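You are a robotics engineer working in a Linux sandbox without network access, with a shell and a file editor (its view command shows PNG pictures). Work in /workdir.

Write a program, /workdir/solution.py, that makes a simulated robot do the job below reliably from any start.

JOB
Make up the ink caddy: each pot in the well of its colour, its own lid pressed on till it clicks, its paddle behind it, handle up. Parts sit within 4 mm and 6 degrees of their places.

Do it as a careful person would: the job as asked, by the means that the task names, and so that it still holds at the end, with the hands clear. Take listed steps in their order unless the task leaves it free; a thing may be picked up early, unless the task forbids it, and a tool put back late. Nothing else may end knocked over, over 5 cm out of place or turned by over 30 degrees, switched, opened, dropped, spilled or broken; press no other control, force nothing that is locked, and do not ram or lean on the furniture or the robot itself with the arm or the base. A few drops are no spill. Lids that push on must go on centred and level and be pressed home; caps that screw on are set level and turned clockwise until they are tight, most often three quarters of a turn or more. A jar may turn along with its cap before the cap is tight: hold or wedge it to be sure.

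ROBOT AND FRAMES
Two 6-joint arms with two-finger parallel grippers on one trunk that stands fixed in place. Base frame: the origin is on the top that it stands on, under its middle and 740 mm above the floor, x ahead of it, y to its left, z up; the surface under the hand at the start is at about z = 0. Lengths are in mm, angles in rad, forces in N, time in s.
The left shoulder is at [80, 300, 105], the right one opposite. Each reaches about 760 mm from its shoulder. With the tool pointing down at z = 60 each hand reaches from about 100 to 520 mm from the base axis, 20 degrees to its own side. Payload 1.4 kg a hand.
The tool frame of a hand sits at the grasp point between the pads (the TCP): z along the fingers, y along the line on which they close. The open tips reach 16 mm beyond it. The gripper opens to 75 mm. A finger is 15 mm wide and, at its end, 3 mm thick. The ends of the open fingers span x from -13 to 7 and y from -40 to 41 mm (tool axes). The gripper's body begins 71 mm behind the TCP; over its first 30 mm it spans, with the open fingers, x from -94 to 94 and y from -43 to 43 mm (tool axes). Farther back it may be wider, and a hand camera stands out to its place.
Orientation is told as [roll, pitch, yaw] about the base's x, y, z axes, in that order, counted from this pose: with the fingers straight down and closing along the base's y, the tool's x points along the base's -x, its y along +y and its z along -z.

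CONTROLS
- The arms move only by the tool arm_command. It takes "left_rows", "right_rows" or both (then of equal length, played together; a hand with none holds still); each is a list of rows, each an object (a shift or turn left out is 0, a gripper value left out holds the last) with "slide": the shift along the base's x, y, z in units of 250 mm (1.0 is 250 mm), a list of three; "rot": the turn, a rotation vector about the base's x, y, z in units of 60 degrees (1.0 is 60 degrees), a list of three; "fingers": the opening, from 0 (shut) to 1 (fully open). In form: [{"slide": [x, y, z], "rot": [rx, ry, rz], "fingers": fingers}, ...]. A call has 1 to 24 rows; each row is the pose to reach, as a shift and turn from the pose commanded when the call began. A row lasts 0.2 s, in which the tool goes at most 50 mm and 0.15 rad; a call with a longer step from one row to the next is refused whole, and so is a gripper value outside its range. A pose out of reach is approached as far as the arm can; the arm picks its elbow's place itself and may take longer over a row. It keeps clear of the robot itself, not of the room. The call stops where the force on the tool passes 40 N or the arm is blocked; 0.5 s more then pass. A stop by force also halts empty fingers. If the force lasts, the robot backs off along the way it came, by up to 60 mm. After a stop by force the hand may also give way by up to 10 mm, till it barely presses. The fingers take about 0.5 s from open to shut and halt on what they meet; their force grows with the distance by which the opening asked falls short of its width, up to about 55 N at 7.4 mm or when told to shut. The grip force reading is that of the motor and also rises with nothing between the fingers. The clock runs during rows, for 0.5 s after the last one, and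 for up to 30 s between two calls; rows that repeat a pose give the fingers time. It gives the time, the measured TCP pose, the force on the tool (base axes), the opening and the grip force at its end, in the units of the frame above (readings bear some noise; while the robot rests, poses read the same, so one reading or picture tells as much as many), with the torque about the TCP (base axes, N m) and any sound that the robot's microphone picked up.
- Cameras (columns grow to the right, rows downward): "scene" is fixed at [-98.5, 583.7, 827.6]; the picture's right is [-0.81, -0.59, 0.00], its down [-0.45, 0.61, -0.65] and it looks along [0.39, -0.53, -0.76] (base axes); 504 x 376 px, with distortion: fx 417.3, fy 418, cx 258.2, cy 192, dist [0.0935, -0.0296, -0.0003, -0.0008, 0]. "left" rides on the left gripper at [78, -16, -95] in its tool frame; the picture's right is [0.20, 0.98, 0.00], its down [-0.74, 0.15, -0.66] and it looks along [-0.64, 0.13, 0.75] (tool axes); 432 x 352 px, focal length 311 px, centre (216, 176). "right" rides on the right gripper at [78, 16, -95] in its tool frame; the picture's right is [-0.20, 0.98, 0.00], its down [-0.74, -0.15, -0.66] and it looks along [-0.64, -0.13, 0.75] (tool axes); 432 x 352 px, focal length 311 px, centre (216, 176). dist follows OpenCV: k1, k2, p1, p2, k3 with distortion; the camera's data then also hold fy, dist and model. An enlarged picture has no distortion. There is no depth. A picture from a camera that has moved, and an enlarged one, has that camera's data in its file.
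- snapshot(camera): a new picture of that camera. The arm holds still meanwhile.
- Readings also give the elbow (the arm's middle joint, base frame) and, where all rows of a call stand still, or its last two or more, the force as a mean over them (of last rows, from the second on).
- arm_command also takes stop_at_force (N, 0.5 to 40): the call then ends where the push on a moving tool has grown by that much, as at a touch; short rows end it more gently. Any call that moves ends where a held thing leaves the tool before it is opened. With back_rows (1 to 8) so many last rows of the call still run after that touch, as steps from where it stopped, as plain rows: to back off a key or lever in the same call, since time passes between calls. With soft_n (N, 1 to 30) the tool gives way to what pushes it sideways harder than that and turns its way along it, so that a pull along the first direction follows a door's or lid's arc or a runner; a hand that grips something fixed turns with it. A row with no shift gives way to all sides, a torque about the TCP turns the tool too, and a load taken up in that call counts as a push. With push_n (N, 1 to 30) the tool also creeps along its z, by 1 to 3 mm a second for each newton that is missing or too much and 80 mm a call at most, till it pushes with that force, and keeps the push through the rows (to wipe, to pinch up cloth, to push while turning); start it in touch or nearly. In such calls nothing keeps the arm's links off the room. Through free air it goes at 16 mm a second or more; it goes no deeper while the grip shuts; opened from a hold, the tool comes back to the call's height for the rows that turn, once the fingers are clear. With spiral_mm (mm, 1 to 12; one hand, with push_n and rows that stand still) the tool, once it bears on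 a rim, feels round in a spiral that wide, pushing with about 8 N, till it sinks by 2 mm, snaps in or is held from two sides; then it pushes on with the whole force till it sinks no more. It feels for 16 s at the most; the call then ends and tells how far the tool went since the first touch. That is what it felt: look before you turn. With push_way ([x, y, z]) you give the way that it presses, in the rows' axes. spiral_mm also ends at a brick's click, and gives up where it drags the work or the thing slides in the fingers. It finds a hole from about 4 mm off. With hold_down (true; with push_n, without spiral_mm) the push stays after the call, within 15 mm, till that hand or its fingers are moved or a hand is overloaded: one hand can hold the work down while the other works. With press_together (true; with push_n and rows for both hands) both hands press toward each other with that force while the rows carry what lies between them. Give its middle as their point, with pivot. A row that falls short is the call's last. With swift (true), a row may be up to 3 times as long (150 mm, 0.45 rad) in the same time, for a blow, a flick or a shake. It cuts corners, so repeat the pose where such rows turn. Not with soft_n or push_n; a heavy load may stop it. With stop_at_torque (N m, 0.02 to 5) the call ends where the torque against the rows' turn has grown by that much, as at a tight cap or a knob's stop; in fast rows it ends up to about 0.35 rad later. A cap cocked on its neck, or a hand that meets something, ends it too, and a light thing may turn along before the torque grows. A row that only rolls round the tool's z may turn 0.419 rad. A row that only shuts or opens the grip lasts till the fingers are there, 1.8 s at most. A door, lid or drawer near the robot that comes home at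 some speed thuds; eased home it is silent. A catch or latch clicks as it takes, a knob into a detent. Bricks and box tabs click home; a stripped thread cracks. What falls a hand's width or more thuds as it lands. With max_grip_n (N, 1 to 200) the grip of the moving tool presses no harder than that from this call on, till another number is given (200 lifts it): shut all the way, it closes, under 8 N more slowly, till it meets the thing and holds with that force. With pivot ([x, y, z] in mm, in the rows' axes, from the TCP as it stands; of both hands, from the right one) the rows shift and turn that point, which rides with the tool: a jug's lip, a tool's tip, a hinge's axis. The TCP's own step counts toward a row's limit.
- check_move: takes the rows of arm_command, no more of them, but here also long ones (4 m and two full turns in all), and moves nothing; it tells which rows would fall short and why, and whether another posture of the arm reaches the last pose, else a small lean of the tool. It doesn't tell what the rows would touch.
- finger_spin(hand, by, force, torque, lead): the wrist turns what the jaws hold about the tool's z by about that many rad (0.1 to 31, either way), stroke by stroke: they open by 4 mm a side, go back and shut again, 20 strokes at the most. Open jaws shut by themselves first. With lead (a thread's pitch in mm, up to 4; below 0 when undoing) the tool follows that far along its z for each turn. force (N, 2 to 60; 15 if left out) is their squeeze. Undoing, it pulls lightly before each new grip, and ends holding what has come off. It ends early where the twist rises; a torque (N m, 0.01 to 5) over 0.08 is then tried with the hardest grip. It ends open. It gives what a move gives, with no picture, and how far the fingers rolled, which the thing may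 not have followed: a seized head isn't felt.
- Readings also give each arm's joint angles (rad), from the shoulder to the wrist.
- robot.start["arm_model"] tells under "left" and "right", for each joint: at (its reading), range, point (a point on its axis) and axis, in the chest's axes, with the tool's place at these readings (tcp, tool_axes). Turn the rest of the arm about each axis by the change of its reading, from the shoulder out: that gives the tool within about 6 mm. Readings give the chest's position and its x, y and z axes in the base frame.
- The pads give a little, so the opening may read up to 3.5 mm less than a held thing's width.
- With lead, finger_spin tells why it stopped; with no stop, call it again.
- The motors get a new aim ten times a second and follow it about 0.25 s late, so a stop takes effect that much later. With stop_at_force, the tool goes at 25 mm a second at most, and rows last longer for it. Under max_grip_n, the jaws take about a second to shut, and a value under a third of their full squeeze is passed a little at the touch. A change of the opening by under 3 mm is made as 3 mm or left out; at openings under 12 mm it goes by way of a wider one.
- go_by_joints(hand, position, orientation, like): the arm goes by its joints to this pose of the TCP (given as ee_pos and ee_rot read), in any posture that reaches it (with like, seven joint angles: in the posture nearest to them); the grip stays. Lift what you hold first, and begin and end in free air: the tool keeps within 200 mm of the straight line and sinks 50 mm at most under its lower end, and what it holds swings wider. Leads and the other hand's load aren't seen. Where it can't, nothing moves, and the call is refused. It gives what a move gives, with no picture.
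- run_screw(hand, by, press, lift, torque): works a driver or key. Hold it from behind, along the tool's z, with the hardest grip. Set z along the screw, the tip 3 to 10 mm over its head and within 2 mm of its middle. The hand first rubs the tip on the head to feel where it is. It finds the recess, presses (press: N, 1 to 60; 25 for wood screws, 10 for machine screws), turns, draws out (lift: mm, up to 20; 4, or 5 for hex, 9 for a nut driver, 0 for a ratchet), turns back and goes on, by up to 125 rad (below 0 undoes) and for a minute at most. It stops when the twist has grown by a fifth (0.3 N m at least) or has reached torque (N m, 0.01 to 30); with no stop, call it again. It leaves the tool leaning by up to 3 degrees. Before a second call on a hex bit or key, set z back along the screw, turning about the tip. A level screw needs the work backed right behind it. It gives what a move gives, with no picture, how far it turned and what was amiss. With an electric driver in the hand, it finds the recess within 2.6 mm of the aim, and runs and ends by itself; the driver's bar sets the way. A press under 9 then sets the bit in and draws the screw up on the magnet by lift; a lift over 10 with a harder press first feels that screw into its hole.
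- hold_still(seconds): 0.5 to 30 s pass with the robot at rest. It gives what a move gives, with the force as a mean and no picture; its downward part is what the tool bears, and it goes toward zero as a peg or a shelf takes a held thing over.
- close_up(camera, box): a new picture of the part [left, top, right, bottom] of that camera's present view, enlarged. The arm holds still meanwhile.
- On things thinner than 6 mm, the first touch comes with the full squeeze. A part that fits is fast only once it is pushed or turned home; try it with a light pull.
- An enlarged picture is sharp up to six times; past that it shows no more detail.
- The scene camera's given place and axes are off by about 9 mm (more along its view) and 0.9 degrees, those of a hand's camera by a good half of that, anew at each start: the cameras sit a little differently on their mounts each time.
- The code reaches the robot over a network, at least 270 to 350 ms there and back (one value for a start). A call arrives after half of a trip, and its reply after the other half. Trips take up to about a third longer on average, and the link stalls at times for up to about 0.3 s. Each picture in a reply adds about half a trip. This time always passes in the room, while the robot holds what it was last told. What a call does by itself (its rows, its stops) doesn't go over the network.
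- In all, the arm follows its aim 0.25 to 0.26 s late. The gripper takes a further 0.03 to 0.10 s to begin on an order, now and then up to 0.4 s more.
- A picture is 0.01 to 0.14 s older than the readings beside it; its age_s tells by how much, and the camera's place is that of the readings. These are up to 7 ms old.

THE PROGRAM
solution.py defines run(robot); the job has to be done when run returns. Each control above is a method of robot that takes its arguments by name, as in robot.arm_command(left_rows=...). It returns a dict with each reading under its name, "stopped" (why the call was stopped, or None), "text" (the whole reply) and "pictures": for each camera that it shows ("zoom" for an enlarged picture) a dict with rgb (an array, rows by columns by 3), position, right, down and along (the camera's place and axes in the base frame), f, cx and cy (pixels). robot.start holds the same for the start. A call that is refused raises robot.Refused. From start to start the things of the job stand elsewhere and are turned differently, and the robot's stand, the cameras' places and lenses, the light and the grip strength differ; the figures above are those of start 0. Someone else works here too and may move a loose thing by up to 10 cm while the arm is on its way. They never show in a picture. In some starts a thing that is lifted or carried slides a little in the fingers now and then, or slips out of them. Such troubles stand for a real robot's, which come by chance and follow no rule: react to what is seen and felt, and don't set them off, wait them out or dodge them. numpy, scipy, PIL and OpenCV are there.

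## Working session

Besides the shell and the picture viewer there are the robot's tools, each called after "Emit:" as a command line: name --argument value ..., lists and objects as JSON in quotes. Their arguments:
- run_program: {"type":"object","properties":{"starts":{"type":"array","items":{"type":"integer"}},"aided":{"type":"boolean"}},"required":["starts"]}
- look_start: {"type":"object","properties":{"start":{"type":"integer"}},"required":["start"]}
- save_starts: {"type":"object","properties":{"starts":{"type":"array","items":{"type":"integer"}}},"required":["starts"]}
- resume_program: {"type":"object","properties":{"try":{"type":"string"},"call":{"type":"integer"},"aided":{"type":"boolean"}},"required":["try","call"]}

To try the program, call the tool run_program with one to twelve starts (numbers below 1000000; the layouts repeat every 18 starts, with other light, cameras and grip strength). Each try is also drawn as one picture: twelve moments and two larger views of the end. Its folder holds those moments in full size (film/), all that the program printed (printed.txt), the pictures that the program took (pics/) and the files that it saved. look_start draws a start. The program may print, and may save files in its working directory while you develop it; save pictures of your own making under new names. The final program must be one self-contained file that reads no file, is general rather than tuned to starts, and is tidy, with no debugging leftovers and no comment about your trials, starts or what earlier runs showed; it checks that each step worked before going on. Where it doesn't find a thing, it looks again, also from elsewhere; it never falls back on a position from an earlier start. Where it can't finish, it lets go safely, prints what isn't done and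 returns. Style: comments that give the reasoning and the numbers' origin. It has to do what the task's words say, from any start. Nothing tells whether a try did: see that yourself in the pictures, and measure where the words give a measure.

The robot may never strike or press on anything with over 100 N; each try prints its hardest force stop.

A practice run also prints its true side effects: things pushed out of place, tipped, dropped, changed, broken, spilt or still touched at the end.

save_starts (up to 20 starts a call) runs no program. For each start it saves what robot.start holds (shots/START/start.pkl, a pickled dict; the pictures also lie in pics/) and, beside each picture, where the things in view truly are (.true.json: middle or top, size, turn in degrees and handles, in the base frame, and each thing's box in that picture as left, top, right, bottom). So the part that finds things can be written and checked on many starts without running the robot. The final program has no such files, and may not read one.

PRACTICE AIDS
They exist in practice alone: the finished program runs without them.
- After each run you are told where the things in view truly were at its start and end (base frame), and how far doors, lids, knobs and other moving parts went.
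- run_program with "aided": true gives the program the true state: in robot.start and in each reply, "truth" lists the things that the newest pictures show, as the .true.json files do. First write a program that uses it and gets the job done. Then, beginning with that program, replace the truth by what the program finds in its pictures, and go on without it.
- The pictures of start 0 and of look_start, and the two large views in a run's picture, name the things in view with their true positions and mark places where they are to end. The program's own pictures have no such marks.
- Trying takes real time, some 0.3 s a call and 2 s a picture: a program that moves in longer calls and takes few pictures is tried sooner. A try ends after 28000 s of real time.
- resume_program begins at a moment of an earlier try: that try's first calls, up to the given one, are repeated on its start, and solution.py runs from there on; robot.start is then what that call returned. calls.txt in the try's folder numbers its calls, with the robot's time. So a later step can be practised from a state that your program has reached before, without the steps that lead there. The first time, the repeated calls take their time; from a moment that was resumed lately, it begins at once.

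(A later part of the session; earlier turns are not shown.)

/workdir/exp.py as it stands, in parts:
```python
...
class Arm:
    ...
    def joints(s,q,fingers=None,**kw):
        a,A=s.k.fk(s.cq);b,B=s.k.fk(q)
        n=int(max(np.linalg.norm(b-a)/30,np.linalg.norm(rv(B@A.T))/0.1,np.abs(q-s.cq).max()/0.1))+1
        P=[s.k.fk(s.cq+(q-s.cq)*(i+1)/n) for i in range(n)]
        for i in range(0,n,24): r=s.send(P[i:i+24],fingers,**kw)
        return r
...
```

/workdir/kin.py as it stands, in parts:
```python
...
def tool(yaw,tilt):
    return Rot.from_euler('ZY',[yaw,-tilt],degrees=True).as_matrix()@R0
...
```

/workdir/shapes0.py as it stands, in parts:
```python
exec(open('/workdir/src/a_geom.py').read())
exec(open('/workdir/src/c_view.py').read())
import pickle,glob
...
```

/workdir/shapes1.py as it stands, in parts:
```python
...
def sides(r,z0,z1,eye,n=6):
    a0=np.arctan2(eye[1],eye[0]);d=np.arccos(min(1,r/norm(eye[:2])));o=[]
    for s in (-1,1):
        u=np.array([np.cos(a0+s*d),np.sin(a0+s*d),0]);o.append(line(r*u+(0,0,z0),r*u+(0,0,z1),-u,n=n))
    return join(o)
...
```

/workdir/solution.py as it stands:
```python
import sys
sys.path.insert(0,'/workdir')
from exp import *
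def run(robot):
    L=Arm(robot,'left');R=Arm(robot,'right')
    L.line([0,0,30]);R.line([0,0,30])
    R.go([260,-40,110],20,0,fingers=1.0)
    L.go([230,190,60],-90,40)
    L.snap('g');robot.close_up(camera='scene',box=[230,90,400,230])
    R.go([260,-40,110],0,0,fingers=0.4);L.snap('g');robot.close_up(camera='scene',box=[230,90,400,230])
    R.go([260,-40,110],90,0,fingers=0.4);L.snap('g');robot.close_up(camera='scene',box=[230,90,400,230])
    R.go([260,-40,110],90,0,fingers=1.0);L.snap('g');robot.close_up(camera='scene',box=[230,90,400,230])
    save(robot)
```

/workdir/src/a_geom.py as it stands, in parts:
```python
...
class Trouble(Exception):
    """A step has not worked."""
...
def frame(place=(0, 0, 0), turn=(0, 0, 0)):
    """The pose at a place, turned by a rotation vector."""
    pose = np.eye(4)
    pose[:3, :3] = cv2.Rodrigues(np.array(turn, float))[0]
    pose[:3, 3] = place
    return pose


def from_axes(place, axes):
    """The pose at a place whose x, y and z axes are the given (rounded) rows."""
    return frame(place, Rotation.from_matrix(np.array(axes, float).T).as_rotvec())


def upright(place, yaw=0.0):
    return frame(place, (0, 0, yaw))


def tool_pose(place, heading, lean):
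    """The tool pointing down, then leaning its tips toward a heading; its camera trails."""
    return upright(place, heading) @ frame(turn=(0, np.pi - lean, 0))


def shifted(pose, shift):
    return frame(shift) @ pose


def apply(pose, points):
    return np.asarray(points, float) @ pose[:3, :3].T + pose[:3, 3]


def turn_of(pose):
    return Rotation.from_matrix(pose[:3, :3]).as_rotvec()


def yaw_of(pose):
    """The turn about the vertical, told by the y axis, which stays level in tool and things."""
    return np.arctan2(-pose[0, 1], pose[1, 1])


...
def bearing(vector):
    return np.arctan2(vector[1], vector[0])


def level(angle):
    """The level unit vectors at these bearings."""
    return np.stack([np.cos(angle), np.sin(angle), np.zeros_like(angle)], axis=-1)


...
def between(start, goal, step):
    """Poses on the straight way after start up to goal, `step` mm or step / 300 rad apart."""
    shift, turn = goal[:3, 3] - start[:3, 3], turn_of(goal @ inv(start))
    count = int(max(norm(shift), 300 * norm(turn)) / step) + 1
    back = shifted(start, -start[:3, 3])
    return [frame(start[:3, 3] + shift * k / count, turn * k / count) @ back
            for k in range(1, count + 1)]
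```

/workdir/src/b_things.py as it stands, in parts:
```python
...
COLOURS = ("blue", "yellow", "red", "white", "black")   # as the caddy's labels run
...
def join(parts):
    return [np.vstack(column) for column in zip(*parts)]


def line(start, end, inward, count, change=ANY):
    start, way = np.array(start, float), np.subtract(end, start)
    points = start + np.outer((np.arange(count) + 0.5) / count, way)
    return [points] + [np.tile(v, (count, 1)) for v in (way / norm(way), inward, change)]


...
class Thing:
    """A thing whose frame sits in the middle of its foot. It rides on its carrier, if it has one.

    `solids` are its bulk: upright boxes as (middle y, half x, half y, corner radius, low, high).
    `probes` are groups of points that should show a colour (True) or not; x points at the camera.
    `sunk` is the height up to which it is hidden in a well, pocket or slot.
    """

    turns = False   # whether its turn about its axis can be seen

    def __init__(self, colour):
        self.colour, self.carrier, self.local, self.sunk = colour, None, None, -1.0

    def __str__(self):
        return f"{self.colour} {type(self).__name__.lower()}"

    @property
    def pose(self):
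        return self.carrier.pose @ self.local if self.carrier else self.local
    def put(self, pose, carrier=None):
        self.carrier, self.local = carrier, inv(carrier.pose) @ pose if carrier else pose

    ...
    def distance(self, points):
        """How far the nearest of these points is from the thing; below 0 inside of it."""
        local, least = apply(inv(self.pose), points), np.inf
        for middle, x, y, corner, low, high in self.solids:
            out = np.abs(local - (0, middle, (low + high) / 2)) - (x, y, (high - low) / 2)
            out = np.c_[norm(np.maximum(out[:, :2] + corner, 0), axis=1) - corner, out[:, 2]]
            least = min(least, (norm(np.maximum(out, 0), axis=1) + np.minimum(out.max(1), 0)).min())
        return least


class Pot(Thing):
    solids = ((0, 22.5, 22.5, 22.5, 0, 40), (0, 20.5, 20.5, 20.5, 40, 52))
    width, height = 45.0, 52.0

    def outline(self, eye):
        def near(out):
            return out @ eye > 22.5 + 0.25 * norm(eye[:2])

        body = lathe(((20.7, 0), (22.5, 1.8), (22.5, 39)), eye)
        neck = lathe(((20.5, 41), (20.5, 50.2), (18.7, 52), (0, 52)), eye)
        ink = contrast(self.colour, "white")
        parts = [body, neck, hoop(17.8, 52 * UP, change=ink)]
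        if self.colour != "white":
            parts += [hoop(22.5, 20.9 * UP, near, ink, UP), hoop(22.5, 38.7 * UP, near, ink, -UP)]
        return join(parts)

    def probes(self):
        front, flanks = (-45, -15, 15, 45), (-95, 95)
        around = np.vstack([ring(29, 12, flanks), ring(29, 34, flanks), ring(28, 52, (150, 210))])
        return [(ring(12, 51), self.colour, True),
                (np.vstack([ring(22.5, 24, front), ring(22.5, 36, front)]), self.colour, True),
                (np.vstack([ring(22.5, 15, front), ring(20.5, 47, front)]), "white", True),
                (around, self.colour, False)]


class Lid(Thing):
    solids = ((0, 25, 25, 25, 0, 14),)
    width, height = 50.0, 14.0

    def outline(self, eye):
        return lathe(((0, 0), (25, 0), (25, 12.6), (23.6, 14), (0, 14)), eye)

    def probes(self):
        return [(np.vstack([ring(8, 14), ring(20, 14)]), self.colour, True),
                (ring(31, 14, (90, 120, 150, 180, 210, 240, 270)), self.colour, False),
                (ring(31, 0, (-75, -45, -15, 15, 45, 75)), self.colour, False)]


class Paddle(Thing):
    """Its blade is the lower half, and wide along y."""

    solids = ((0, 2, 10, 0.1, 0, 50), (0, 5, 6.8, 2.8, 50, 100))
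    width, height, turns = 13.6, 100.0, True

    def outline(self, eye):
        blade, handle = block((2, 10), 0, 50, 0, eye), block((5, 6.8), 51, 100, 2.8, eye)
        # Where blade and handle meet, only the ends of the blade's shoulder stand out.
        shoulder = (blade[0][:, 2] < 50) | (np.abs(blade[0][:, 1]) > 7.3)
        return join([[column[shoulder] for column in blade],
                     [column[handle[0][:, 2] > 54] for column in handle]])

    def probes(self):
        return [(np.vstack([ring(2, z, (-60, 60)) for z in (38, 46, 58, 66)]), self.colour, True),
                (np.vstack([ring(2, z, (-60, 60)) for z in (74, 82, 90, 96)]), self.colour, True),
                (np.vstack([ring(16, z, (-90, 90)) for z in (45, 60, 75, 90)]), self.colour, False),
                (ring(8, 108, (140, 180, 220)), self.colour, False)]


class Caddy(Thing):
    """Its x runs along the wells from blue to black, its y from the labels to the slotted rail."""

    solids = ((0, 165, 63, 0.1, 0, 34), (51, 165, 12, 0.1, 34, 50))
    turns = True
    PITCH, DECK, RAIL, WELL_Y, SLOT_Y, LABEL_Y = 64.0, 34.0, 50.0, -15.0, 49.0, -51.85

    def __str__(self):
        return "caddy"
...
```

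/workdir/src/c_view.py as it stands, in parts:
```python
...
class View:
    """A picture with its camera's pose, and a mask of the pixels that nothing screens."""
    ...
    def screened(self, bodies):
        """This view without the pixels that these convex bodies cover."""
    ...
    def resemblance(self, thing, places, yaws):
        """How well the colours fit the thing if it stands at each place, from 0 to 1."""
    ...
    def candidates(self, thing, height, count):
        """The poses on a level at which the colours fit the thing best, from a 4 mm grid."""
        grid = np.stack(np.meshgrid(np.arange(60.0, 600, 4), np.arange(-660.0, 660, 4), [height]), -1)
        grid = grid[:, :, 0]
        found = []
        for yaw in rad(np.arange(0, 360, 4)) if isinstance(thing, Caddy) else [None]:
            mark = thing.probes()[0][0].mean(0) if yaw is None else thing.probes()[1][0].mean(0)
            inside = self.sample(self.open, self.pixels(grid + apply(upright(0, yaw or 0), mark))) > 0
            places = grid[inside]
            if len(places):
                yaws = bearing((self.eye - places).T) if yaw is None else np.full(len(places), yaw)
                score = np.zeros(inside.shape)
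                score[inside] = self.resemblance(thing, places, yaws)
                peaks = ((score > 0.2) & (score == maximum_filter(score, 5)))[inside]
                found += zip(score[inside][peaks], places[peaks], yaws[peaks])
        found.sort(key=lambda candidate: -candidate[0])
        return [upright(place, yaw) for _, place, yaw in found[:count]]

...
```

```bash
cd /workdir; cat > src/d_arm.py <<'EOF'


# ---------------------------------------------------------------- the arms

JOINTS = [0, 1, 3, 4, 5, 6]   # the third of the seven readings belongs to no joint
# By how many rad each joint trails its command while it slides, as measured on the arm.
LAG = np.array([0.005, 0.013, 0.011, 0.006, 0.007, 0.008])
# A joint at rest sticks until its command is about twice that far off, so small steps don't take.
# Swung back by this much and brought in afresh, the tool lands within about half a millimetre.
SWING = np.array([0.012, -0.03, 0.0, 0.0, 0.022, 0.02])
# Slices of a finger from its tip back: tool z, least and greatest tool x, thickness.
FINGER = np.array([(16, -6, 7, 3), (-12, -26, 8, 7), (-47, -55, 9, 17), (-71, -94, 10, 24)], float)
FULL_OPENING = 75.0


def hand_points(opening):
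    """Points all over the fingers and under the camera, in the tool's frame."""
    points = [(78 + x, y, -80) for x in (-25, 0, 25) for y in (-40, -20, 0, 20, 40)]
    for z in (16, 10, 3, -5, -14, -24, -35, -47, -59, -71):
        low, high, thickness = (np.interp(-z, -FINGER[:, 0], FINGER[:, k]) for k in (1, 2, 3))
        points += [(x, side * (opening / 2 + y), z) for side in (-1, 1) for y in (0, thickness)
                   for x in np.linspace(low, high, 2 + int((high - low) / 12))]
    return np.array(points)


def hand_bodies(opening):
    """Convex pieces that cover what the hand's camera sees of the hand, with 1.5 mm to spare."""
    bodies = [np.array(list(itertools.product((-94, 15), (-62, 62), (-69, -100))), float)]
    for side, slices in itertools.product((-1, 1), zip(FINGER, FINGER[1:])):
        bodies.append(np.array([(x, side * (opening / 2 + y), z + 1.5) for z, low, high, thick in slices
                                for x in (low - 1.5, high + 1.5) for y in (-1, thick + 1.5)]))
    return bodies


def finger_edges(opening):
    """The sharp outer edges of both pads: their ends and their slanting sides."""
    parts = []
    for side in (-1, 1):
        y, inward = side * opening / 2, (0, side, 0)
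        parts += [line((7, y + 0.8 * side, 16), (7, y + 2.2 * side, 16), -UP, 3, DARKER),
                  line((4, y, 16), (-4, y, 16), inward, 6, DARKER),
                  line((-7.1, y, 14), (-31.8, y, -20), inward, 12, DARKER)]
    return join(parts)


class Arm:
    """An arm with its camera. A posture is six joint readings.

    `pose` is where the tool truly is: the readings with `offsets` added, which calibration finds,
    as it finds `mount`, the camera's pose on the tool. `aim` is the posture last asked for, and
    `command` the pose that the robot is believed to hold as its command.
    """

    def __init__(self, robot, side):
        self.robot, self.side, self.load = robot, side, None
        model, chest = robot.start["arm_model"][side], np.array(robot.start["chest position"])
        self.rest, self.limits, self.pivots, self.axes = (
            np.array(model[key], float)[JOINTS] for key in ("at", "range", "point", "axis"))
        self.pivots += chest
        self.axes /= norm(self.axes, axis=1, keepdims=True)
        self.rest_pose = from_axes(model["tcp"] + chest, model["tool_axes"])
        self.base, self.outward = self.pivots[0] * (1, 1, 0), np.sign(self.pivots[0, 1])
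        self.offsets, self.way, self.opening = np.zeros(6), np.zeros(6), FULL_OPENING
        self.posture = self.rest
        self.read(robot.start)
        self.aim, self.command = self.posture, self.forward(self.posture)
        picture = robot.start["pictures"][side]
        self.mount = inv(self.pose) @ from_axes(
            picture["position"], [picture[axis] for axis in ("right", "down", "along")])

    def chain(self, angles):
        """The tool's pose at these joint angles, and how it moves with each joint."""
        turn, shift, pivots, axes = np.eye(3), np.zeros(3), [], []
        for pivot, axis, angle in zip(self.pivots, self.axes, angles - self.rest):
            pivots.append(turn @ pivot + shift)
            axes.append(turn @ axis)
            turn = turn @ cv2.Rodrigues(axis * angle)[0]
            shift = pivots[-1] - turn @ pivot
        pose = frame(shift)
        pose[:3, :3] = turn
        pose = pose @ self.rest_pose
        return pose, np.vstack([np.cross(axes, pose[:3, 3] - pivots).T, np.transpose(axes)])

    def forward(self, angles):
        return self.chain(angles)[0]

    def inverse(self, pose, angles):
        """The joint angles for a pose by Newton's method from a guess; None if there are none."""
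        for _ in range(25):
            now, slope = self.chain(angles)
            miss = np.r_[pose[:3, 3] - now[:3, 3], cv2.Rodrigues(pose[:3, :3] @ now[:3, :3].T)[0][:, 0]]
            if norm(miss[:3]) < 0.01 and norm(miss[3:]) < 1e-4:
                return angles
            step = np.linalg.lstsq(slope, miss, rcond=None)[0]
            angles = np.clip(angles + step / max(1, np.abs(step).max() / 0.5), *self.limits.T)
        return None

    def solve(self, pose, near=None, spare=0.04):
        """The posture that truly gives a pose, with `spare` rad left to each joint, or None."""
        if near is None:
            near = self.rest - bearing(pose[:3, 3] - self.base) * np.array([1, 0, 0, 0, 0, 0])
        angles = self.inverse(pose, near + self.offsets)
        if angles is None:
            return None
        posture = angles - self.offsets
        # Under 0.6 rad the elbow is nearly straight, and the arm is hard to steer.
        room = min(np.min(posture - self.limits[:, 0]), np.min(self.limits[:, 1] - posture),
                   posture[2] - 0.6)
        return posture if room >= spare else None

    def heading_to(self, place):
        return bearing(place - self.base)

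    @property
    def aimed_pose(self):
        return self.forward(self.aim + self.offsets)

    def read(self, reply):
        """Takes a reply's readings. The tool's pose is told more finely than the joints."""
        turn = Rotation.from_euler("xyz", reply[f"{self.side}_ee_rot"]).as_rotvec()
        pose = frame(reply[f"{self.side}_ee_pos"], turn) @ frame(turn=(0, np.pi, 0))
        angles = np.array(reply[f"{self.side}_joint angles"])[JOINTS]
        finer = self.inverse(pose, angles)
        self.posture = angles if finer is None else finer
        self.pose = self.forward(self.posture + self.offsets)
        self.width = reply[f"{self.side}_gripper_width"]

    def send(self, commands, **options):
        """Plays commanded poses, a row each, and gives the last reply."""
        for first in range(0, len(commands), 24):
            part = commands[first:first + 24]
            rows = [{"slide": ((pose[:3, 3] - self.command[:3, 3]) / 250).tolist(),
                     "rot": (turn_of(pose @ inv(self.command)) / rad(60)).tolist(),
                     "fingers": self.opening / FULL_OPENING} for pose in part]
            reply = self.robot.arm_command(**{f"{self.side}_rows": rows}, **options)
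            self.read(reply)
            self.command = part[-1]
            if reply["stopped"] or "push_n" in options:
                # The robot has chosen its own command, near to where the tool is.
                self.way = np.zeros(6)
                self.resync()
                break
        return reply

    def resync(self):
        self.aim, self.command = self.posture, self.forward(self.posture + LAG * self.way)

    def play(self, postures, **options):
        """Goes through postures, commanding each joint ahead by what it will trail."""
        commands = [self.command]
        for posture in postures:
            self.way = np.where(np.abs(posture - self.aim) > 5e-4, np.sign(posture - self.aim), self.way)
            self.aim = posture
            # A row may be 50 mm and 0.15 rad long.
            commands += between(commands[-1], self.forward(posture + LAG * self.way), 44)
        return self.send(commands[1:], **options)

    def postures(self, poses, spare=0.0):
        """The postures along a way of poses, or None if one is out of reach."""
        chain = [self.aim]
        for pose in poses:
            chain.append(self.solve(pose, chain[-1], spare))
            if chain[-1] is None:
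                return None
        return chain[1:]

    def glide(self, goal, step, **options):
        """Goes straight to a pose by `step` mm a row."""
        postures = self.postures(between(self.aimed_pose, goal, step), -0.1)
        if postures is None:
            raise Trouble(f"the {self.side} arm can't reach {goal[:3, 3].round()}")
        return self.play(postures + postures[-1:], **options)

    def move(self, goal, step=22.0):
        """Glides through free air, and makes up for it if the tool ends well off its goal."""
        for _ in range(3):
            if self.glide(goal, step)["stopped"]:
                raise Trouble(f"the {self.side} hand met something on its way")
            if norm(self.pose[:3, 3] - goal[:3, 3]) < 7:
                break
            self.resync()

    def settle(self, goal, point, tolerance):
        """Brings a point (tool frame) to its place at the goal pose, from 12 mm above.

        The joints then stand as they do in a steady descent, which can follow without a jerk.
        """
        posture, above = self.solve(goal, self.aim, -0.1), self.solve(shifted(goal, 12 * UP), self.aim, -0.1)
        if posture is None or above is None:
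            raise Trouble(f"the {self.side} arm can't reach {goal[:3, 3].round()}")
        swing = np.where(SWING, SWING, above - posture)
        for _ in range(5):
            self.play([posture + share * swing for share in (1, 1, 0.75, 0.5, 0.3, 0.15, 0, 0)])
            miss = apply(self.pose, point) - apply(goal, point)
            # A large miss is an error of the believed command; half of a small one is chance.
            trust = 1.0 if norm(miss) > 2.5 else 0.5
            self.command = self.forward(posture + LAG * self.way + trust * (self.posture - posture))
            if norm(miss * (1, 1, 0.3)) < tolerance:
                break

    def grip(self, opening):
        self.opening = opening
        return self.send([self.command] * 3)

    def picture(self, points=None):
        """A new picture; with points, enlarged round them up to three times."""
        if points is None:
            return self.robot.snapshot(camera=self.side)["pictures"][self.side]
        whole = View(self.robot.start["pictures"][self.side], self.pose @ self.mount)
        size, pixels = np.array(whole.open.shape[::-1]), whole.pixels(points)
        half = size / 2 * np.clip((np.ptp(pixels, axis=0) / size).max(), 1 / 3, 1)
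        middle = np.clip((pixels.min(0) + pixels.max(0)) / 2, half, size - half)
        box = np.r_[middle - half, middle + half].round().astype(int).tolist()
        return self.robot.close_up(camera=self.side, box=box)["pictures"]["zoom"]

    def view(self, picture, pose=None):
        """The picture as a view from the tool's pose, without the pixels of the hand itself."""
        pose = self.pose if pose is None else pose
        return View(picture, pose @ self.mount).screened(
            [apply(pose, body) for body in hand_bodies(self.width)])

    def find_fingers(self, pictures):
        """Corrects the camera's place on the tool by where its pictures show the open pads."""
        views, edges = [View(picture, self.mount) for picture in pictures], finger_edges(self.width)
        fits = [Fit(views, lambda eye: edges, frame((x, y, 0)), [8, 8, 8] + [0.005] * 3)
                for x in (-6, 0, 6) for y in (-6, 0, 6)]
        best = max(fits, key=lambda fit: fit.count)
        if best.share < 0.6:
            raise Trouble(f"the {self.side} camera doesn't show its fingers clearly")
        self.mount = shifted(self.mount, -best.pose[:3, 3])
        return best

    def calibrate(self, sightings, caddy):
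        """Finds the offsets and the camera's turn that let all sightings of the caddy agree.

        A sighting is a posture, the caddy's pose as the camera saw it, and that pose's doubt.
        Gives the caddy's pose and each sighting's miss, in standard deviations.
        """
        # The first joint's offset can't be told from the caddy's place, so it stays 0.
        def unpack(x):
            return (np.r_[0, x[:5]], frame(turn=x[5:8]) @ self.mount,
                    upright((*(caddy[:2, 3] + x[8:10]), 0), yaw_of(caddy) + x[10]))

        def misses(x):
            offsets, mount, pose = unpack(x)
            gaps = [inv(pose) @ self.forward(posture + offsets) @ mount @ seen
                    for posture, seen, _ in sightings]
            return np.array([white @ np.r_[gap[:3, 3], turn_of(gap)]
                             for gap, white in zip(gaps, whiteners)])

        # Play and sag of the joints leave about 0.8 mm and 0.2 degrees unexplained.
        noise = np.diag(np.square([0.8] * 3 + [0.004] * 3))
        whiteners = [inv(np.linalg.cholesky(doubt + noise)) for _, _, doubt in sightings]
        spread = np.array([0.03, 0.03, 0.05, 0.05, 0.05, 0.01, 0.01, 0.01, 100, 100, 1])
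        found = least_squares(lambda x: np.r_[misses(x).ravel(), x / spread], np.zeros(11),
                              x_scale=spread, loss="soft_l1", f_scale=2).x
        rest = np.sqrt(np.mean(misses(found) ** 2, axis=1))
        self.offsets, self.mount, pose = unpack(found)
        self.pose = self.forward(self.posture + self.offsets)
        return pose, rest
EOF
```

```text
(no output)
```

```bash
cd /workdir; python3 - <<'EOF'
s=open('src/b_things.py').read()
s=s.replace('''        """How far the nearest of these points is from the thing; below 0 inside of it."""''','''        """How far each point is from the thing; below 0 inside of it."""''')
s=s.replace('''least = min(least, (norm(np.maximum(out, 0), axis=1) + np.minimum(out.max(1), 0)).min())''','''least = np.minimum(least, norm(np.maximum(out, 0), axis=1) + np.minimum(out.max(1), 0))''')
s=s.replace('''    width, height = 45.0, 52.0
''','''    width, height, tips = 45.0, 52.0, 25.0
''').replace('''    width, height = 50.0, 14.0
''','''    width, height, tips = 50.0, 14.0, 3.0
''').replace('''    width, height, turns = 13.6, 100.0, True
''','''    width, height, tips, turns = 13.6, 100.0, 56.0, True
''')
s=s.replace('''class Caddy(Thing):''','''class Pocket(Thing):
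    """The holder on the board in which a paddle stands at first."""

    solids = ((0, 8, 16, 0.1, 0, 28),)


class Caddy(Thing):''')
open('src/b_things.py','w').write(s)
EOF
cat > src/e_cell.py <<'EOF'


# ---------------------------------------------------------------- seeing and getting about

BOARD = 9.0      # the height of the boards on which the parts lie
CLEAR = 14.0     # the room kept on the way; the tool strays by about 6 mm
# How far a thing may seem to be from level and from its height, after calibration.
LEVEL, HEIGHT = 0.007, 1.5


class Cell:
    """Both arms and what is known about the things on the table."""

    def __init__(self, robot):
        self.left, self.right = self.arms = Arm(robot, "left"), Arm(robot, "right")
        self.caddy = Caddy(None)
        self.pots, self.lids, self.paddles = ([kind(colour) for colour in COLOURS]
                                              for kind in (Pot, Lid, Paddle))
        self.things = [self.caddy] + self.pots + self.lids + self.paddles

    def known(self):
        return [thing for thing in self.things if thing.local is not None]

    def fit(self, thing, views, guess, spread, reach=4.0):
        """A fit of the thing to what the other things leave in sight of it."""
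        def away(pose, height, view):
            return norm(apply(pose, height / 2 * UP) - view.eye)

        parts = [other for other in self.known() if other is not thing and other.height]
        views = [view.screened([apply(other.pose, body) for other in parts for body in other.bodies(1.5)
                                if thing is self.caddy or other.carrier in self.arms
                                or away(other.pose, other.height, view) < away(guess, thing.height, view)])
                 for view in views]
        fit = Fit(views, thing.edges, guess, spread, reach)
        yaw = yaw_of(fit.pose) if thing is self.caddy else bearing(views[0].eye - fit.pose[:3, 3])
        fit.resemblance = views[0].resemblance(thing, fit.pose[None, :3, 3], np.array([yaw]))[0]
        fit.good = (fit.count >= 60 and fit.share > 0.6 if thing is self.caddy
                    else fit.count >= 20 and fit.share > 0.55 and fit.resemblance > 0.25)
        return fit

    def fit_standing(self, thing, views, guess, reach=4.0):
        """A fit of a thing that stands on the table or on a board."""
        height = BOARD if guess[2, 3] > BOARD / 2 else 0.0
        lean = 0.05 if isinstance(thing, Paddle) else LEVEL   # a paddle is loose in its pocket
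        spread = (10, 10, HEIGHT, lean, lean, 0.1 if thing.turns else 1e-4)
        return self.fit(thing, views, upright((*guess[:2, 3], height), yaw_of(guess)), spread, reach)

    def search(self, thing, view, rough=False):
        """The best good fit of a standing thing anywhere in a view, or None."""
        fits = []
        for guess in view.candidates(thing, 0.0 if thing is self.caddy else BOARD, 8 if rough else 3):
            if rough:
                fits.append(self.fit(thing, [view], guess, (20, 20, 12, 0.06, 0.06, 0.1), 7))
                fits.append(self.fit(thing, [view], fits[-1].pose, (20, 20, 12, 0.06, 0.06, 0.1)))
                continue
            if isinstance(thing, Paddle):
                guess = upright(guess[:3, 3], 0.0)
            elif thing is not self.caddy:
                # Its size in the picture tells whether it stands on a board or beside it.
                guess = self.fit(thing, [view], guess, (15, 15, 8, LEVEL, LEVEL, 1e-4)).pose
            fits.append(self.fit_standing(thing, [view], guess))
        return max((fit for fit in fits if fit.good), key=lambda fit: fit.count, default=None)

    def room(self, arm, poses, opening, besides=None):
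        """For each tool pose, how far the hand and its load stay from everything else."""
        points = hand_points(opening)
        if arm.load:
            points = np.vstack([points] + [apply(arm.load.local, body) for body in arm.load.bodies(0, 5)])
        cloud = np.vstack([apply(pose, points) for pose in poses])
        gaps = [thing.distance(cloud) for thing in self.known() if thing not in (besides, arm.load)]
        return np.min(gaps + [np.full(len(cloud), 99.0)], axis=0).reshape(len(poses), -1).min(1)

    def travel(self, arm, goal):
        """Goes to a pose by the lowest way that is within reach and keeps clear of all things."""
        start = arm.aimed_pose
        opening = arm.width if arm.load else max(arm.width, arm.opening)
        top, ends = max(start[2, 3], goal[2, 3]), (start, goal)
        at_ends, best = self.room(arm, ends, opening), (-np.inf, None)
        for rise, pull in sorted(itertools.product((0, 12, 25, 45, 70), (0, 40, 80)), key=sum):
            corners = [start] + [shifted(end, (top + rise - end[2, 3]) * UP
                                         - pull * level(arm.heading_to(end[:3, 3]))) for end in ends] + [goal]
            poses = [pose for leg in zip(corners, corners[1:]) for pose in between(*leg, 10)]
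            # Right over a thing that is taken or put down there is less room than on the way.
            wanted = [min([CLEAR] + [gap - 1 + 0.3 * norm(pose[:2, 3] - end[:2, 3])
                                     for gap, end in zip(at_ends, ends)]) for pose in poses]
            spare = (self.room(arm, poses, opening) - wanted).min()
            if spare > best[0] and arm.postures(poses[::3] + corners[1:3][:0], -0.02) is not None:
                best = spare, corners
                if spare >= 0:
                    break
        if best[0] < -6:
            raise Trouble(f"the {arm.side} hand has no clear way to {goal[:3, 3].round()}")
        corners = best[1]
        for last, corner in zip(corners, corners[1:]):
            if len(between(last, corner, 3)) > 1:
                arm.move(corner)

    @staticmethod
    def within_reach(arm, place, heading, lean):
        """The tool's pose at a place, leaning by as much more as it takes to get there."""
        for more in rad(np.arange(0, 30, 5)):
            if arm.solve(tool_pose(place, heading, lean + more)) is not None:
                return tool_pose(place, heading, lean + more)
        return None

    def park(self, arm):
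        place = np.array([210, 380 * arm.outward, 150])
        if norm(arm.pose[:3, 3] - place) > 30:
            self.travel(arm, self.within_reach(arm, place, arm.heading_to(place), rad(10)))

    def overlook(self, arm, spot):
        """A view from on high with a spot of the table in the part that the fingers leave free."""
        spot = np.array([*spot, 150.0])
        heading = arm.heading_to(spot)
        pose = self.within_reach(arm, spot - 70 * level(heading), heading, rad(5))
        if pose is not None:
            arm.opening = FULL_OPENING
            self.travel(arm, pose)
        return arm.view(arm.picture())

    def calibrate(self, arm):
        """Learns an arm's errors from views of the caddy in which all joints stand differently."""
        for x, y in ((330, 40), (330, -60), (330, 140), (250, 0), (400, 0)):
            fit = self.search(self.caddy, self.overlook(arm, (x, y * arm.outward)), rough=True)
            if fit:
                break
        else:
            raise Trouble(f"the {arm.side} camera doesn't find the caddy")
        self.caddy.put(upright(fit.pose[:3, 3] * (1, 1, 0), yaw_of(fit.pose)))
        middle, shots = self.caddy.pose[:3, 3], []
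        # From the caddy's middle: back, to the arm's side, up; the turn off the arm's line; lean.
        for back, aside, up, turn, lean in ((60, 80, 150, 0, 5), (40, 50, 140, 40, 5), (80, 0, 115, 40, 25),
                                            (20, 40, 110, 0, 0), (20, -20, 110, 0, 20),
                                            (30, 30, 115, -35, 10), (90, 0, 115, 15, 0)):
            place = middle + (-back, aside * arm.outward, up)
            pose = self.within_reach(arm, place, arm.heading_to(place) + arm.outward * rad(turn), rad(lean))
            if pose is not None:
                self.travel(arm, pose)
                shots.append((arm.posture, arm.pose, arm.picture()))
        arm.find_fingers([picture for _, _, picture in shots[::2]])
        sightings = []
        for posture, pose, picture in shots:
            view = arm.view(picture, pose)
            fit = self.search(self.caddy, view, rough=True)
            if fit:
                sightings.append((posture, inv(view.camera) @ fit.pose, fit.doubt))
        pose, misses = arm.calibrate(sightings, self.caddy.pose)
        self.caddy.put(pose)
        return misses
EOF
python3 - <<'EOF'
s=open('/workdir/src/b_things.py').read()
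s=s.replace("    turns = False   # whether its turn about its axis can be seen\n","    turns = False   # whether its turn about its axis can be seen\n    height = 0.0\n")
open('/workdir/src/b_things.py','w').write(s)
EOF
cat > build.py <<'EOF'
import sys,glob
parts=[open(f).read() for f in sorted(glob.glob('/workdir/src/*.py'))]
text=''.join(parts)
open('/workdir/core.py','w').write(text)
for extra in sys.argv[1:]: text+='\n\n'+open(extra).read()
open('/workdir/solution.py','w').write(text)
print(text.count('\n'),'lines')
EOF
cat > dev_survey.py <<'EOF'
import pickle,time
np.set_printoptions(suppress=True,precision=2,linewidth=200)
def run(robot):
    c=Cell(robot);out=dict(start=robot.start,views=[])
    try:
        for a in c.arms: a.move(shifted(a.pose,28*UP))
        for a in c.arms: c.park(a)
        for a in c.arms:
            t=time.process_time()
            m=c.calibrate(a);print(a.side,m,np.degrees(a.offsets),a.mount[:3,3],c.caddy.pose[:2,3],np.degrees(yaw_of(c.caddy.pose)).round(1),round(time.process_time()-t,1))
            for spot in ((200,0),(300,300),(380,330),(300,430),(380,450),(230,300)):
                pic=[];old=a.picture
                a.picture=lambda:(pic.append(old()),pic[0])[1]
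                v=c.overlook(a,(spot[0],spot[1]*a.outward));a.picture=old
                out['views'].append(dict(side=a.side,pic=pic[0],camera=v.camera,open=v.open.astype('uint8')))
            c.park(a)
    finally:
        pickle.dump(out,open('survey.pkl','wb'))
EOF
python3 build.py dev_survey.py; cat > t2.py <<'EOF'
from core import *
import pickle,time
np.set_printoptions(suppress=True,precision=2,linewidth=200)
class R: pass
for s in (0,3,4):
    L=pickle.load(open(f'runs/005_start{s}/log.pkl','rb'));r=R();r.start=L['start'];c=Cell(r)
    for a in c.arms:
        P=[l for l in L['log'] if l['kind']=='pic' and l['side']==a.side and l['tag']=='caddy']
        f=a.find_fingers([l['pic'] for l in P[::3]]);print(s,a.side,f.share,f.pose[:3,3])
        S=[];t=time.time()
        for l in P:
            T=np.eye(4);T[:3,:3]=l['R'];T[:3,3]=l['p'];q=a.inverse(T,l['q'])
            v=a.view(l['pic'],T);f=c.search(c.caddy,v,True)
            print(f and (f.count,round(f.share,2)),end=' ')
            if f: S.append((q,inv(v.camera)@f.pose,f.doubt));P0=f.pose
        print(round(time.time()-t,1))
        pose,m=a.calibrate(S,P0);print(m,np.degrees(a.offsets),pose[:2,3],np.degrees(yaw_of(pose)),[t['centre'] for t in l['truth'] if t['name']=='ink caddy'])
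EOF
python3 t2.py
```

```text
899 lines
0 left 0.7916666666666666 [ 0.56 -6.58 -5.87]
(430, np.float64(0.89)) (344, np.float64(0.91)) (365, np.float64(0.92)) None (297, np.float64(0.91)) (258, np.float64(0.91)) None (211, np.float64(0.88)) None None None 14.0
[0.54 0.9  0.6  0.55 0.53 0.33] [ 0.    0.17 -0.05  1.33 -0.18 -2.42] [347.67  -5.75] -98.94400728327119 [[354.0, -8.0, 25.0]]
0 right 0.8035714285714286 [0.3  5.13 0.88]
(384, np.float64(0.91)) None (370, np.float64(0.92)) (363, np.float64(0.92)) (278, np.float64(0.91)) None (296, np.float64(0.9)) None None (253, np.float64(0.9)) None 13.6
[0.68 0.22 0.93 1.74 0.52 1.1 ] [ 0.   -0.01  0.44  2.86  1.26 -0.77] [342.59 -10.79] -99.53679134038121 [[354.0, -8.0, 25.0]]
3 left 0.8333333333333334 [-3.47 -0.05 -1.52]
(479, np.float64(0.95)) (388, np.float64(0.93)) (415, np.float64(0.92)) None (328, np.float64(0.93)) (265, np.float64(0.91)) None (239, np.float64(0.95)) None None None 12.9
[0.54 0.91 0.48 0.51 0.58 0.51] [ 0.    0.24 -0.14  0.03  0.41 -2.87] [369.45   9.85] -92.22051696990002 [[369.0, 6.0, 25.0]]
3 right 0.8630952380952381 [-2.19 -4.02  1.08]
(441, np.float64(0.93)) (393, np.float64(0.93)) (427, np.float64(0.92)) (343, np.float64(0.94)) (306, np.float64(0.89)) None (331, np.float64(0.92)) None None (250, np.float64(0.91)) None 12.9
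[0.44 0.83 0.68 0.6  1.32 0.6  0.87] [ 0.    0.39 -0.56  1.31  0.59 -3.99] [366.66   1.67] -92.280299463133 [[369.0, 6.0, 25.0]]
4 left 0.7440476190476191 [-1.07 -0.01 -1.79]
(459, np.float64(0.92)) (357, np.float64(0.89)) (438, np.float64(0.89)) (353, np.float64(0.92)) None None (316, np.float64(0.91)) None (218, np.float64(0.95)) (256, np.float64(0.9)) (315, np.float64(0.88)) 11.8
[1.04 0.99 0.42 0.85 0.7  0.98 1.61 0.74] [ 0.    0.19 -0.42 -2.09  0.77  1.98] [383.48  -2.12] 84.48442662156505 [[372.0, -2.0, 25.0]]
4 right 0.7738095238095238 [ 4.34  1.78 -7.98]
(396, np.float64(0.91)) (337, np.float64(0.89)) (401, np.float64(0.91)) (379, np.float64(0.92)) (268, np.float64(0.87)) (220, np.float64(0.96)) (283, np.float64(0.9)) (187, np.float64(0.94)) (174, np.float64(0.96)) None (326, np.float64(0.93)) 13.4
[0.43 1.13 0.74 1.21 1.17 0.62 0.88 0.64 0.8  0.69] [ 0.   -0.2   0.7   2.19  2.97  0.43] [365.5  -10.47] 83.5000853659219 [[372.0, -2.0, 25.0]]
```

```bash
cd /workdir; python3 - <<'EOF'
s=open('src/e_cell.py').read()
a=s.index('    def search(');b=s.index('    def room(')
s=s[:a]+'''    def search(self, thing, view):
        """The best good fit of a standing thing anywhere in a view, or None."""
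        fits = []
        for guess in view.candidates(thing, 0.0 if thing is self.caddy else BOARD, 4):
            if thing is self.caddy:
                # Its edges tell its whole pose, so this works before calibration too.
                for reach in (7, 4):
                    fit = self.fit(thing, [view], guess, (20, 20, 12, 0.06, 0.06, 0.1), reach)
                    guess = fit.pose
            elif isinstance(thing, Paddle):
                fit = self.fit_standing(thing, [view], upright(guess[:3, 3], 0.0))
            else:
                # Its size in the picture tells whether it stands on a board or beside it.
                guess = self.fit(thing, [view], guess, (15, 15, 8, LEVEL, LEVEL, 1e-4)).pose
                fit = self.fit_standing(thing, [view], guess)
            if fit.good:
                fits.append(fit)
                if fit.share > 0.8:
                    break
        return max(fits, key=lambda fit: fit.count, default=None)

'''+s[b:]
s=s.replace(", rough=True)",")")
a=s.index('        sightings = []');b=len(s)
s=s[:a]+'''        sightings = []
        for posture, _, picture in shots:
            view = arm.view(picture, arm.forward(posture + arm.offsets))
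            fit = self.fit(self.caddy, [view], self.caddy.pose, (20, 20, 12, 0.06, 0.06, 0.1), 7)
            fit = fit if fit.share > 0.8 else self.search(self.caddy, view)
            if fit:
                sightings.append((posture, inv(view.camera) @ fit.pose, fit.doubt))
                pose, misses = arm.calibrate(sightings, fit.pose)
                self.caddy.put(pose)
        return misses
'''
s=s.replace("poses[::3] + corners[1:3][:0]","poses[::3]")
open('src/e_cell.py','w').write(s)
s=open('src/d_arm.py').read()
s=s.replace("frame(turn=x[5:8]) @ self.mount,","frame(turn=x[5:8]) @ self.untried_mount,")
s=s.replace("        self.mount = shifted(self.mount, -best.pose[:3, 3])","        self.mount = self.untried_mount = shifted(self.mount, -best.pose[:3, 3])")
open('src/d_arm.py','w').write(s)
s=open('src/c_view.py').read()
s=s.replace("np.arange(0, 360, 4)","np.arange(0, 360, 6)")
open('src/c_view.py','w').write(s)
EOF
python3 build.py dev_survey.py
```

```text
905 lines
```

Emit:
run_program --starts '[1,4,7]'

```text
start 1: the program crashed; ended at 1 s after 1 calls; force stops 0; side effects: none; picture: runs/011_start1/film.png
truly, at the start (base frame, mm): ink caddy middle [308.0, -19.0, 25.0], turned -90.0 degrees; blue ink pot middle [383.0, 342.0, 35.0], turned -73.0 degrees; blue ink paddle middle [412.0, -366.0, 59.0], turned -90.0 degrees; yellow ink pot middle [234.0, 358.0, 35.0], turned 33.0 degrees; yellow ink paddle middle [412.0, -228.0, 59.0], turned -90.0 degrees; red ink pot middle [336.0, 408.0, 35.0], turned -46.0 degrees; red ink paddle middle [412.0, -320.0, 59.0], turned -90.0 degrees; white ink pot middle [391.0, 266.0, 35.0], turned -73.0 degrees; white ink paddle middle [415.0, -412.0, 59.0], turned -90.0 degrees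; black ink pot middle [281.0, 264.0, 35.0], turned -73.0 degrees; black ink paddle middle [412.0, -273.0, 59.0], turned -90.0 degrees; blue pot lid middle [331.0, -398.0, 16.0], turned -90.0 degrees; yellow pot lid middle [331.0, -242.0, 16.0], turned -90.0 degrees; red pot lid middle [251.0, -280.0, 16.0], turned -90.0 degrees; white pot lid middle [331.0, -320.0, 16.0], turned -90.0 degrees; black pot lid middle [242.0, -379.0, 16.0], turned -23.0 degrees
truly, at the end (base frame, mm): ink caddy middle [308.0, -19.0, 25.0], turned -90.0 degrees; blue ink pot middle [383.0, 342.0, 35.0], turned -73.0 degrees; blue ink paddle middle [412.0, -366.0, 59.0], turned -90.0 degrees; yellow ink pot middle [234.0, 358.0, 35.0], turned 33.0 degrees; yellow ink paddle middle [412.0, -228.0, 59.0], turned -90.0 degrees; red ink pot middle [336.0, 408.0, 35.0], turned -46.0 degrees; red ink paddle middle [412.0, -320.0, 59.0], turned -90.0 degrees; white ink pot middle [391.0, 266.0, 35.0], turned -73.0 degrees; white ink paddle middle [415.0, -412.0, 59.0], turned -90.0 degrees; black ink pot middle [281.0, 264.0, 35.0], turned -73.0 degrees; black ink paddle middle [412.0, -273.0, 59.0], turned -90.0 degrees; blue pot lid middle [331.0, -398.0, 16.0], turned -90.0 degrees; yellow pot lid middle [331.0, -242.0, 16.0], turned -90.0 degrees; red pot lid middle [251.0, -280.0, 16.0], turned -90.0 degrees; white pot lid middle [331.0, -320.0, 16.0], turned -90.0 degrees; black pot lid middle [242.0, -379.0, 16.0], turned -23.0 degrees
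Traceback (most recent call last):
  File "solution.py", line 893, in run
    for a in c.arms: a.move(shifted(a.pose,28*UP))
                     ~~~~~~^^^^^^^^^^^^^^^^^^^^^^^
  File "solution.py", line 647, in move
    if self.glide(goal, step)["stopped"]:
       ~~~~~~~~~~^^^^^^^^^^^^
  File "solution.py", line 641, in glide
    raise Trouble(f"the {self.side} arm can't reach {goal[:3, 3].round()}")
<run_path>.Trouble: the right arm can't reach [ 398. -296.  149.]

start 4: the program crashed; ended at 0 s after 0 calls; force stops 0; side effects: none; picture: runs/011_start4/film.png
truly, at the start (base frame, mm): ink caddy middle [372.0, -2.0, 25.0], turned 85.0 degrees; blue ink pot middle [379.0, 324.0, 35.0], turned -114.0 degrees; blue ink paddle middle [396.0, -379.0, 59.0], turned -94.0 degrees; yellow ink pot middle [287.0, 413.0, 35.0], turned -114.0 degrees; yellow ink paddle middle [405.0, -241.0, 59.0], turned -94.0 degrees; red ink pot middle [395.0, 398.0, 35.0], turned -114.0 degrees; red ink paddle middle [398.0, -333.0, 59.0], turned -94.0 degrees; white ink pot middle [334.0, 261.0, 35.0], turned -114.0 degrees; white ink paddle middle [393.0, -424.0, 59.0], turned -94.0 degrees; black ink pot middle [251.0, 331.0, 35.0], turned -114.0 degrees; black ink paddle middle [402.0, -287.0, 59.0], turned -94.0 degrees; blue pot lid middle [313.0, -405.0, 16.0], turned -94.0 degrees; yellow pot lid middle [323.0, -250.0, 16.0], turned -94.0 degrees; red pot lid middle [238.0, -294.0, 16.0], turned -97.0 degrees; white pot lid middle [318.0, -327.0, 16.0], turned -94.0 degrees; black pot lid middle [232.0, -374.0, 16.0], turned 134.0 degrees
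truly, at the end (base frame, mm): ink caddy middle [372.0, -2.0, 25.0], turned 85.0 degrees; blue ink pot middle [379.0, 324.0, 35.0], turned -114.0 degrees; blue ink paddle middle [396.0, -379.0, 59.0], turned -94.0 degrees; yellow ink pot middle [287.0, 413.0, 35.0], turned -114.0 degrees; yellow ink paddle middle [405.0, -241.0, 59.0], turned -94.0 degrees; red ink pot middle [395.0, 398.0, 35.0], turned -114.0 degrees; red ink paddle middle [398.0, -333.0, 59.0], turned -94.0 degrees; white ink pot middle [334.0, 261.0, 35.0], turned -114.0 degrees; white ink paddle middle [393.0, -424.0, 59.0], turned -94.0 degrees; black ink pot middle [251.0, 331.0, 35.0], turned -114.0 degrees; black ink paddle middle [402.0, -287.0, 59.0], turned -94.0 degrees; blue pot lid middle [313.0, -405.0, 16.0], turned -94.0 degrees; yellow pot lid middle [323.0, -250.0, 16.0], turned -94.0 degrees; red pot lid middle [238.0, -294.0, 16.0], turned -97.0 degrees; white pot lid middle [318.0, -327.0, 16.0], turned -94.0 degrees; black pot lid middle [232.0, -374.0, 16.0], turned 134.0 degrees
Traceback (most recent call last):
  File "solution.py", line 893, in run
    for a in c.arms: a.move(shifted(a.pose,28*UP))
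                     ~~~~~~^^^^^^^^^^^^^^^^^^^^^^^
  File "solution.py", line 647, in move
    if self.glide(goal, step)["stopped"]:
       ~~~~~~~~~~^^^^^^^^^^^^
  File "solution.py", line 641, in glide
    raise Trouble(f"the {self.side} arm can't reach {goal[:3, 3].round()}")
<run_path>.Trouble: the left arm can't reach [395. 295. 151.]

start 7: the program crashed; ended at 2 s after 1 calls; force stops 0; side effects: none; picture: runs/011_start7/film.png
truly, at the start (base frame, mm): ink caddy middle [366.0, -37.0, 25.0], turned -95.0 degrees; blue ink pot middle [403.0, 308.0, 35.0], turned -104.0 degrees; blue ink paddle middle [385.0, -435.0, 59.0], turned -91.0 degrees; yellow ink pot middle [298.0, 381.0, 35.0], turned -104.0 degrees; yellow ink paddle middle [387.0, -297.0, 59.0], turned -91.0 degrees; red ink pot middle [407.0, 384.0, 35.0], turned -104.0 degrees; red ink paddle middle [385.0, -389.0, 59.0], turned -91.0 degrees; white ink pot middle [370.0, 239.0, 35.0], turned -104.0 degrees; white ink paddle middle [384.0, -481.0, 59.0], turned -91.0 degrees; black ink pot middle [268.0, 309.0, 35.0], turned -85.0 degrees; black ink paddle middle [386.0, -343.0, 59.0], turned -91.0 degrees; blue pot lid middle [303.0, -466.0, 16.0], turned -91.0 degrees; yellow pot lid middle [305.0, -310.0, 16.0], turned -91.0 degrees; red pot lid middle [225.0, -347.0, 16.0], turned -91.0 degrees; white pot lid middle [304.0, -388.0, 16.0], turned -91.0 degrees; black pot lid middle [223.0, -427.0, 16.0], turned -91.0 degrees
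truly, at the end (base frame, mm): ink caddy middle [366.0, -37.0, 25.0], turned -95.0 degrees; blue ink pot middle [403.0, 308.0, 35.0], turned -104.0 degrees; blue ink paddle middle [385.0, -435.0, 59.0], turned -91.0 degrees; yellow ink pot middle [298.0, 381.0, 35.0], turned -104.0 degrees; yellow ink paddle middle [387.0, -297.0, 59.0], turned -91.0 degrees; red ink pot middle [407.0, 384.0, 35.0], turned -104.0 degrees; red ink paddle middle [385.0, -389.0, 59.0], turned -91.0 degrees; white ink pot middle [370.0, 239.0, 35.0], turned -104.0 degrees; white ink paddle middle [384.0, -481.0, 59.0], turned -91.0 degrees; black ink pot middle [268.0, 309.0, 35.0], turned -85.0 degrees; black ink paddle middle [386.0, -343.0, 59.0], turned -91.0 degrees; blue pot lid middle [303.0, -466.0, 16.0], turned -91.0 degrees; yellow pot lid middle [305.0, -310.0, 16.0], turned -91.0 degrees; red pot lid middle [225.0, -347.0, 16.0], turned -91.0 degrees; white pot lid middle [304.0, -388.0, 16.0], turned -91.0 degrees; black pot lid middle [223.0, -427.0, 16.0], turned -91.0 degrees
Traceback (most recent call last):
  File "solution.py", line 893, in run
    for a in c.arms: a.move(shifted(a.pose,28*UP))
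                     ~~~~~~^^^^^^^^^^^^^^^^^^^^^^^
  File "solution.py", line 647, in move
    if self.glide(goal, step)["stopped"]:
       ~~~~~~~~~~^^^^^^^^^^^^
  File "solution.py", line 641, in glide
    raise Trouble(f"the {self.side} arm can't reach {goal[:3, 3].round()}")
<run_path>.Trouble: the right arm can't reach [ 397. -295.  150.]
```

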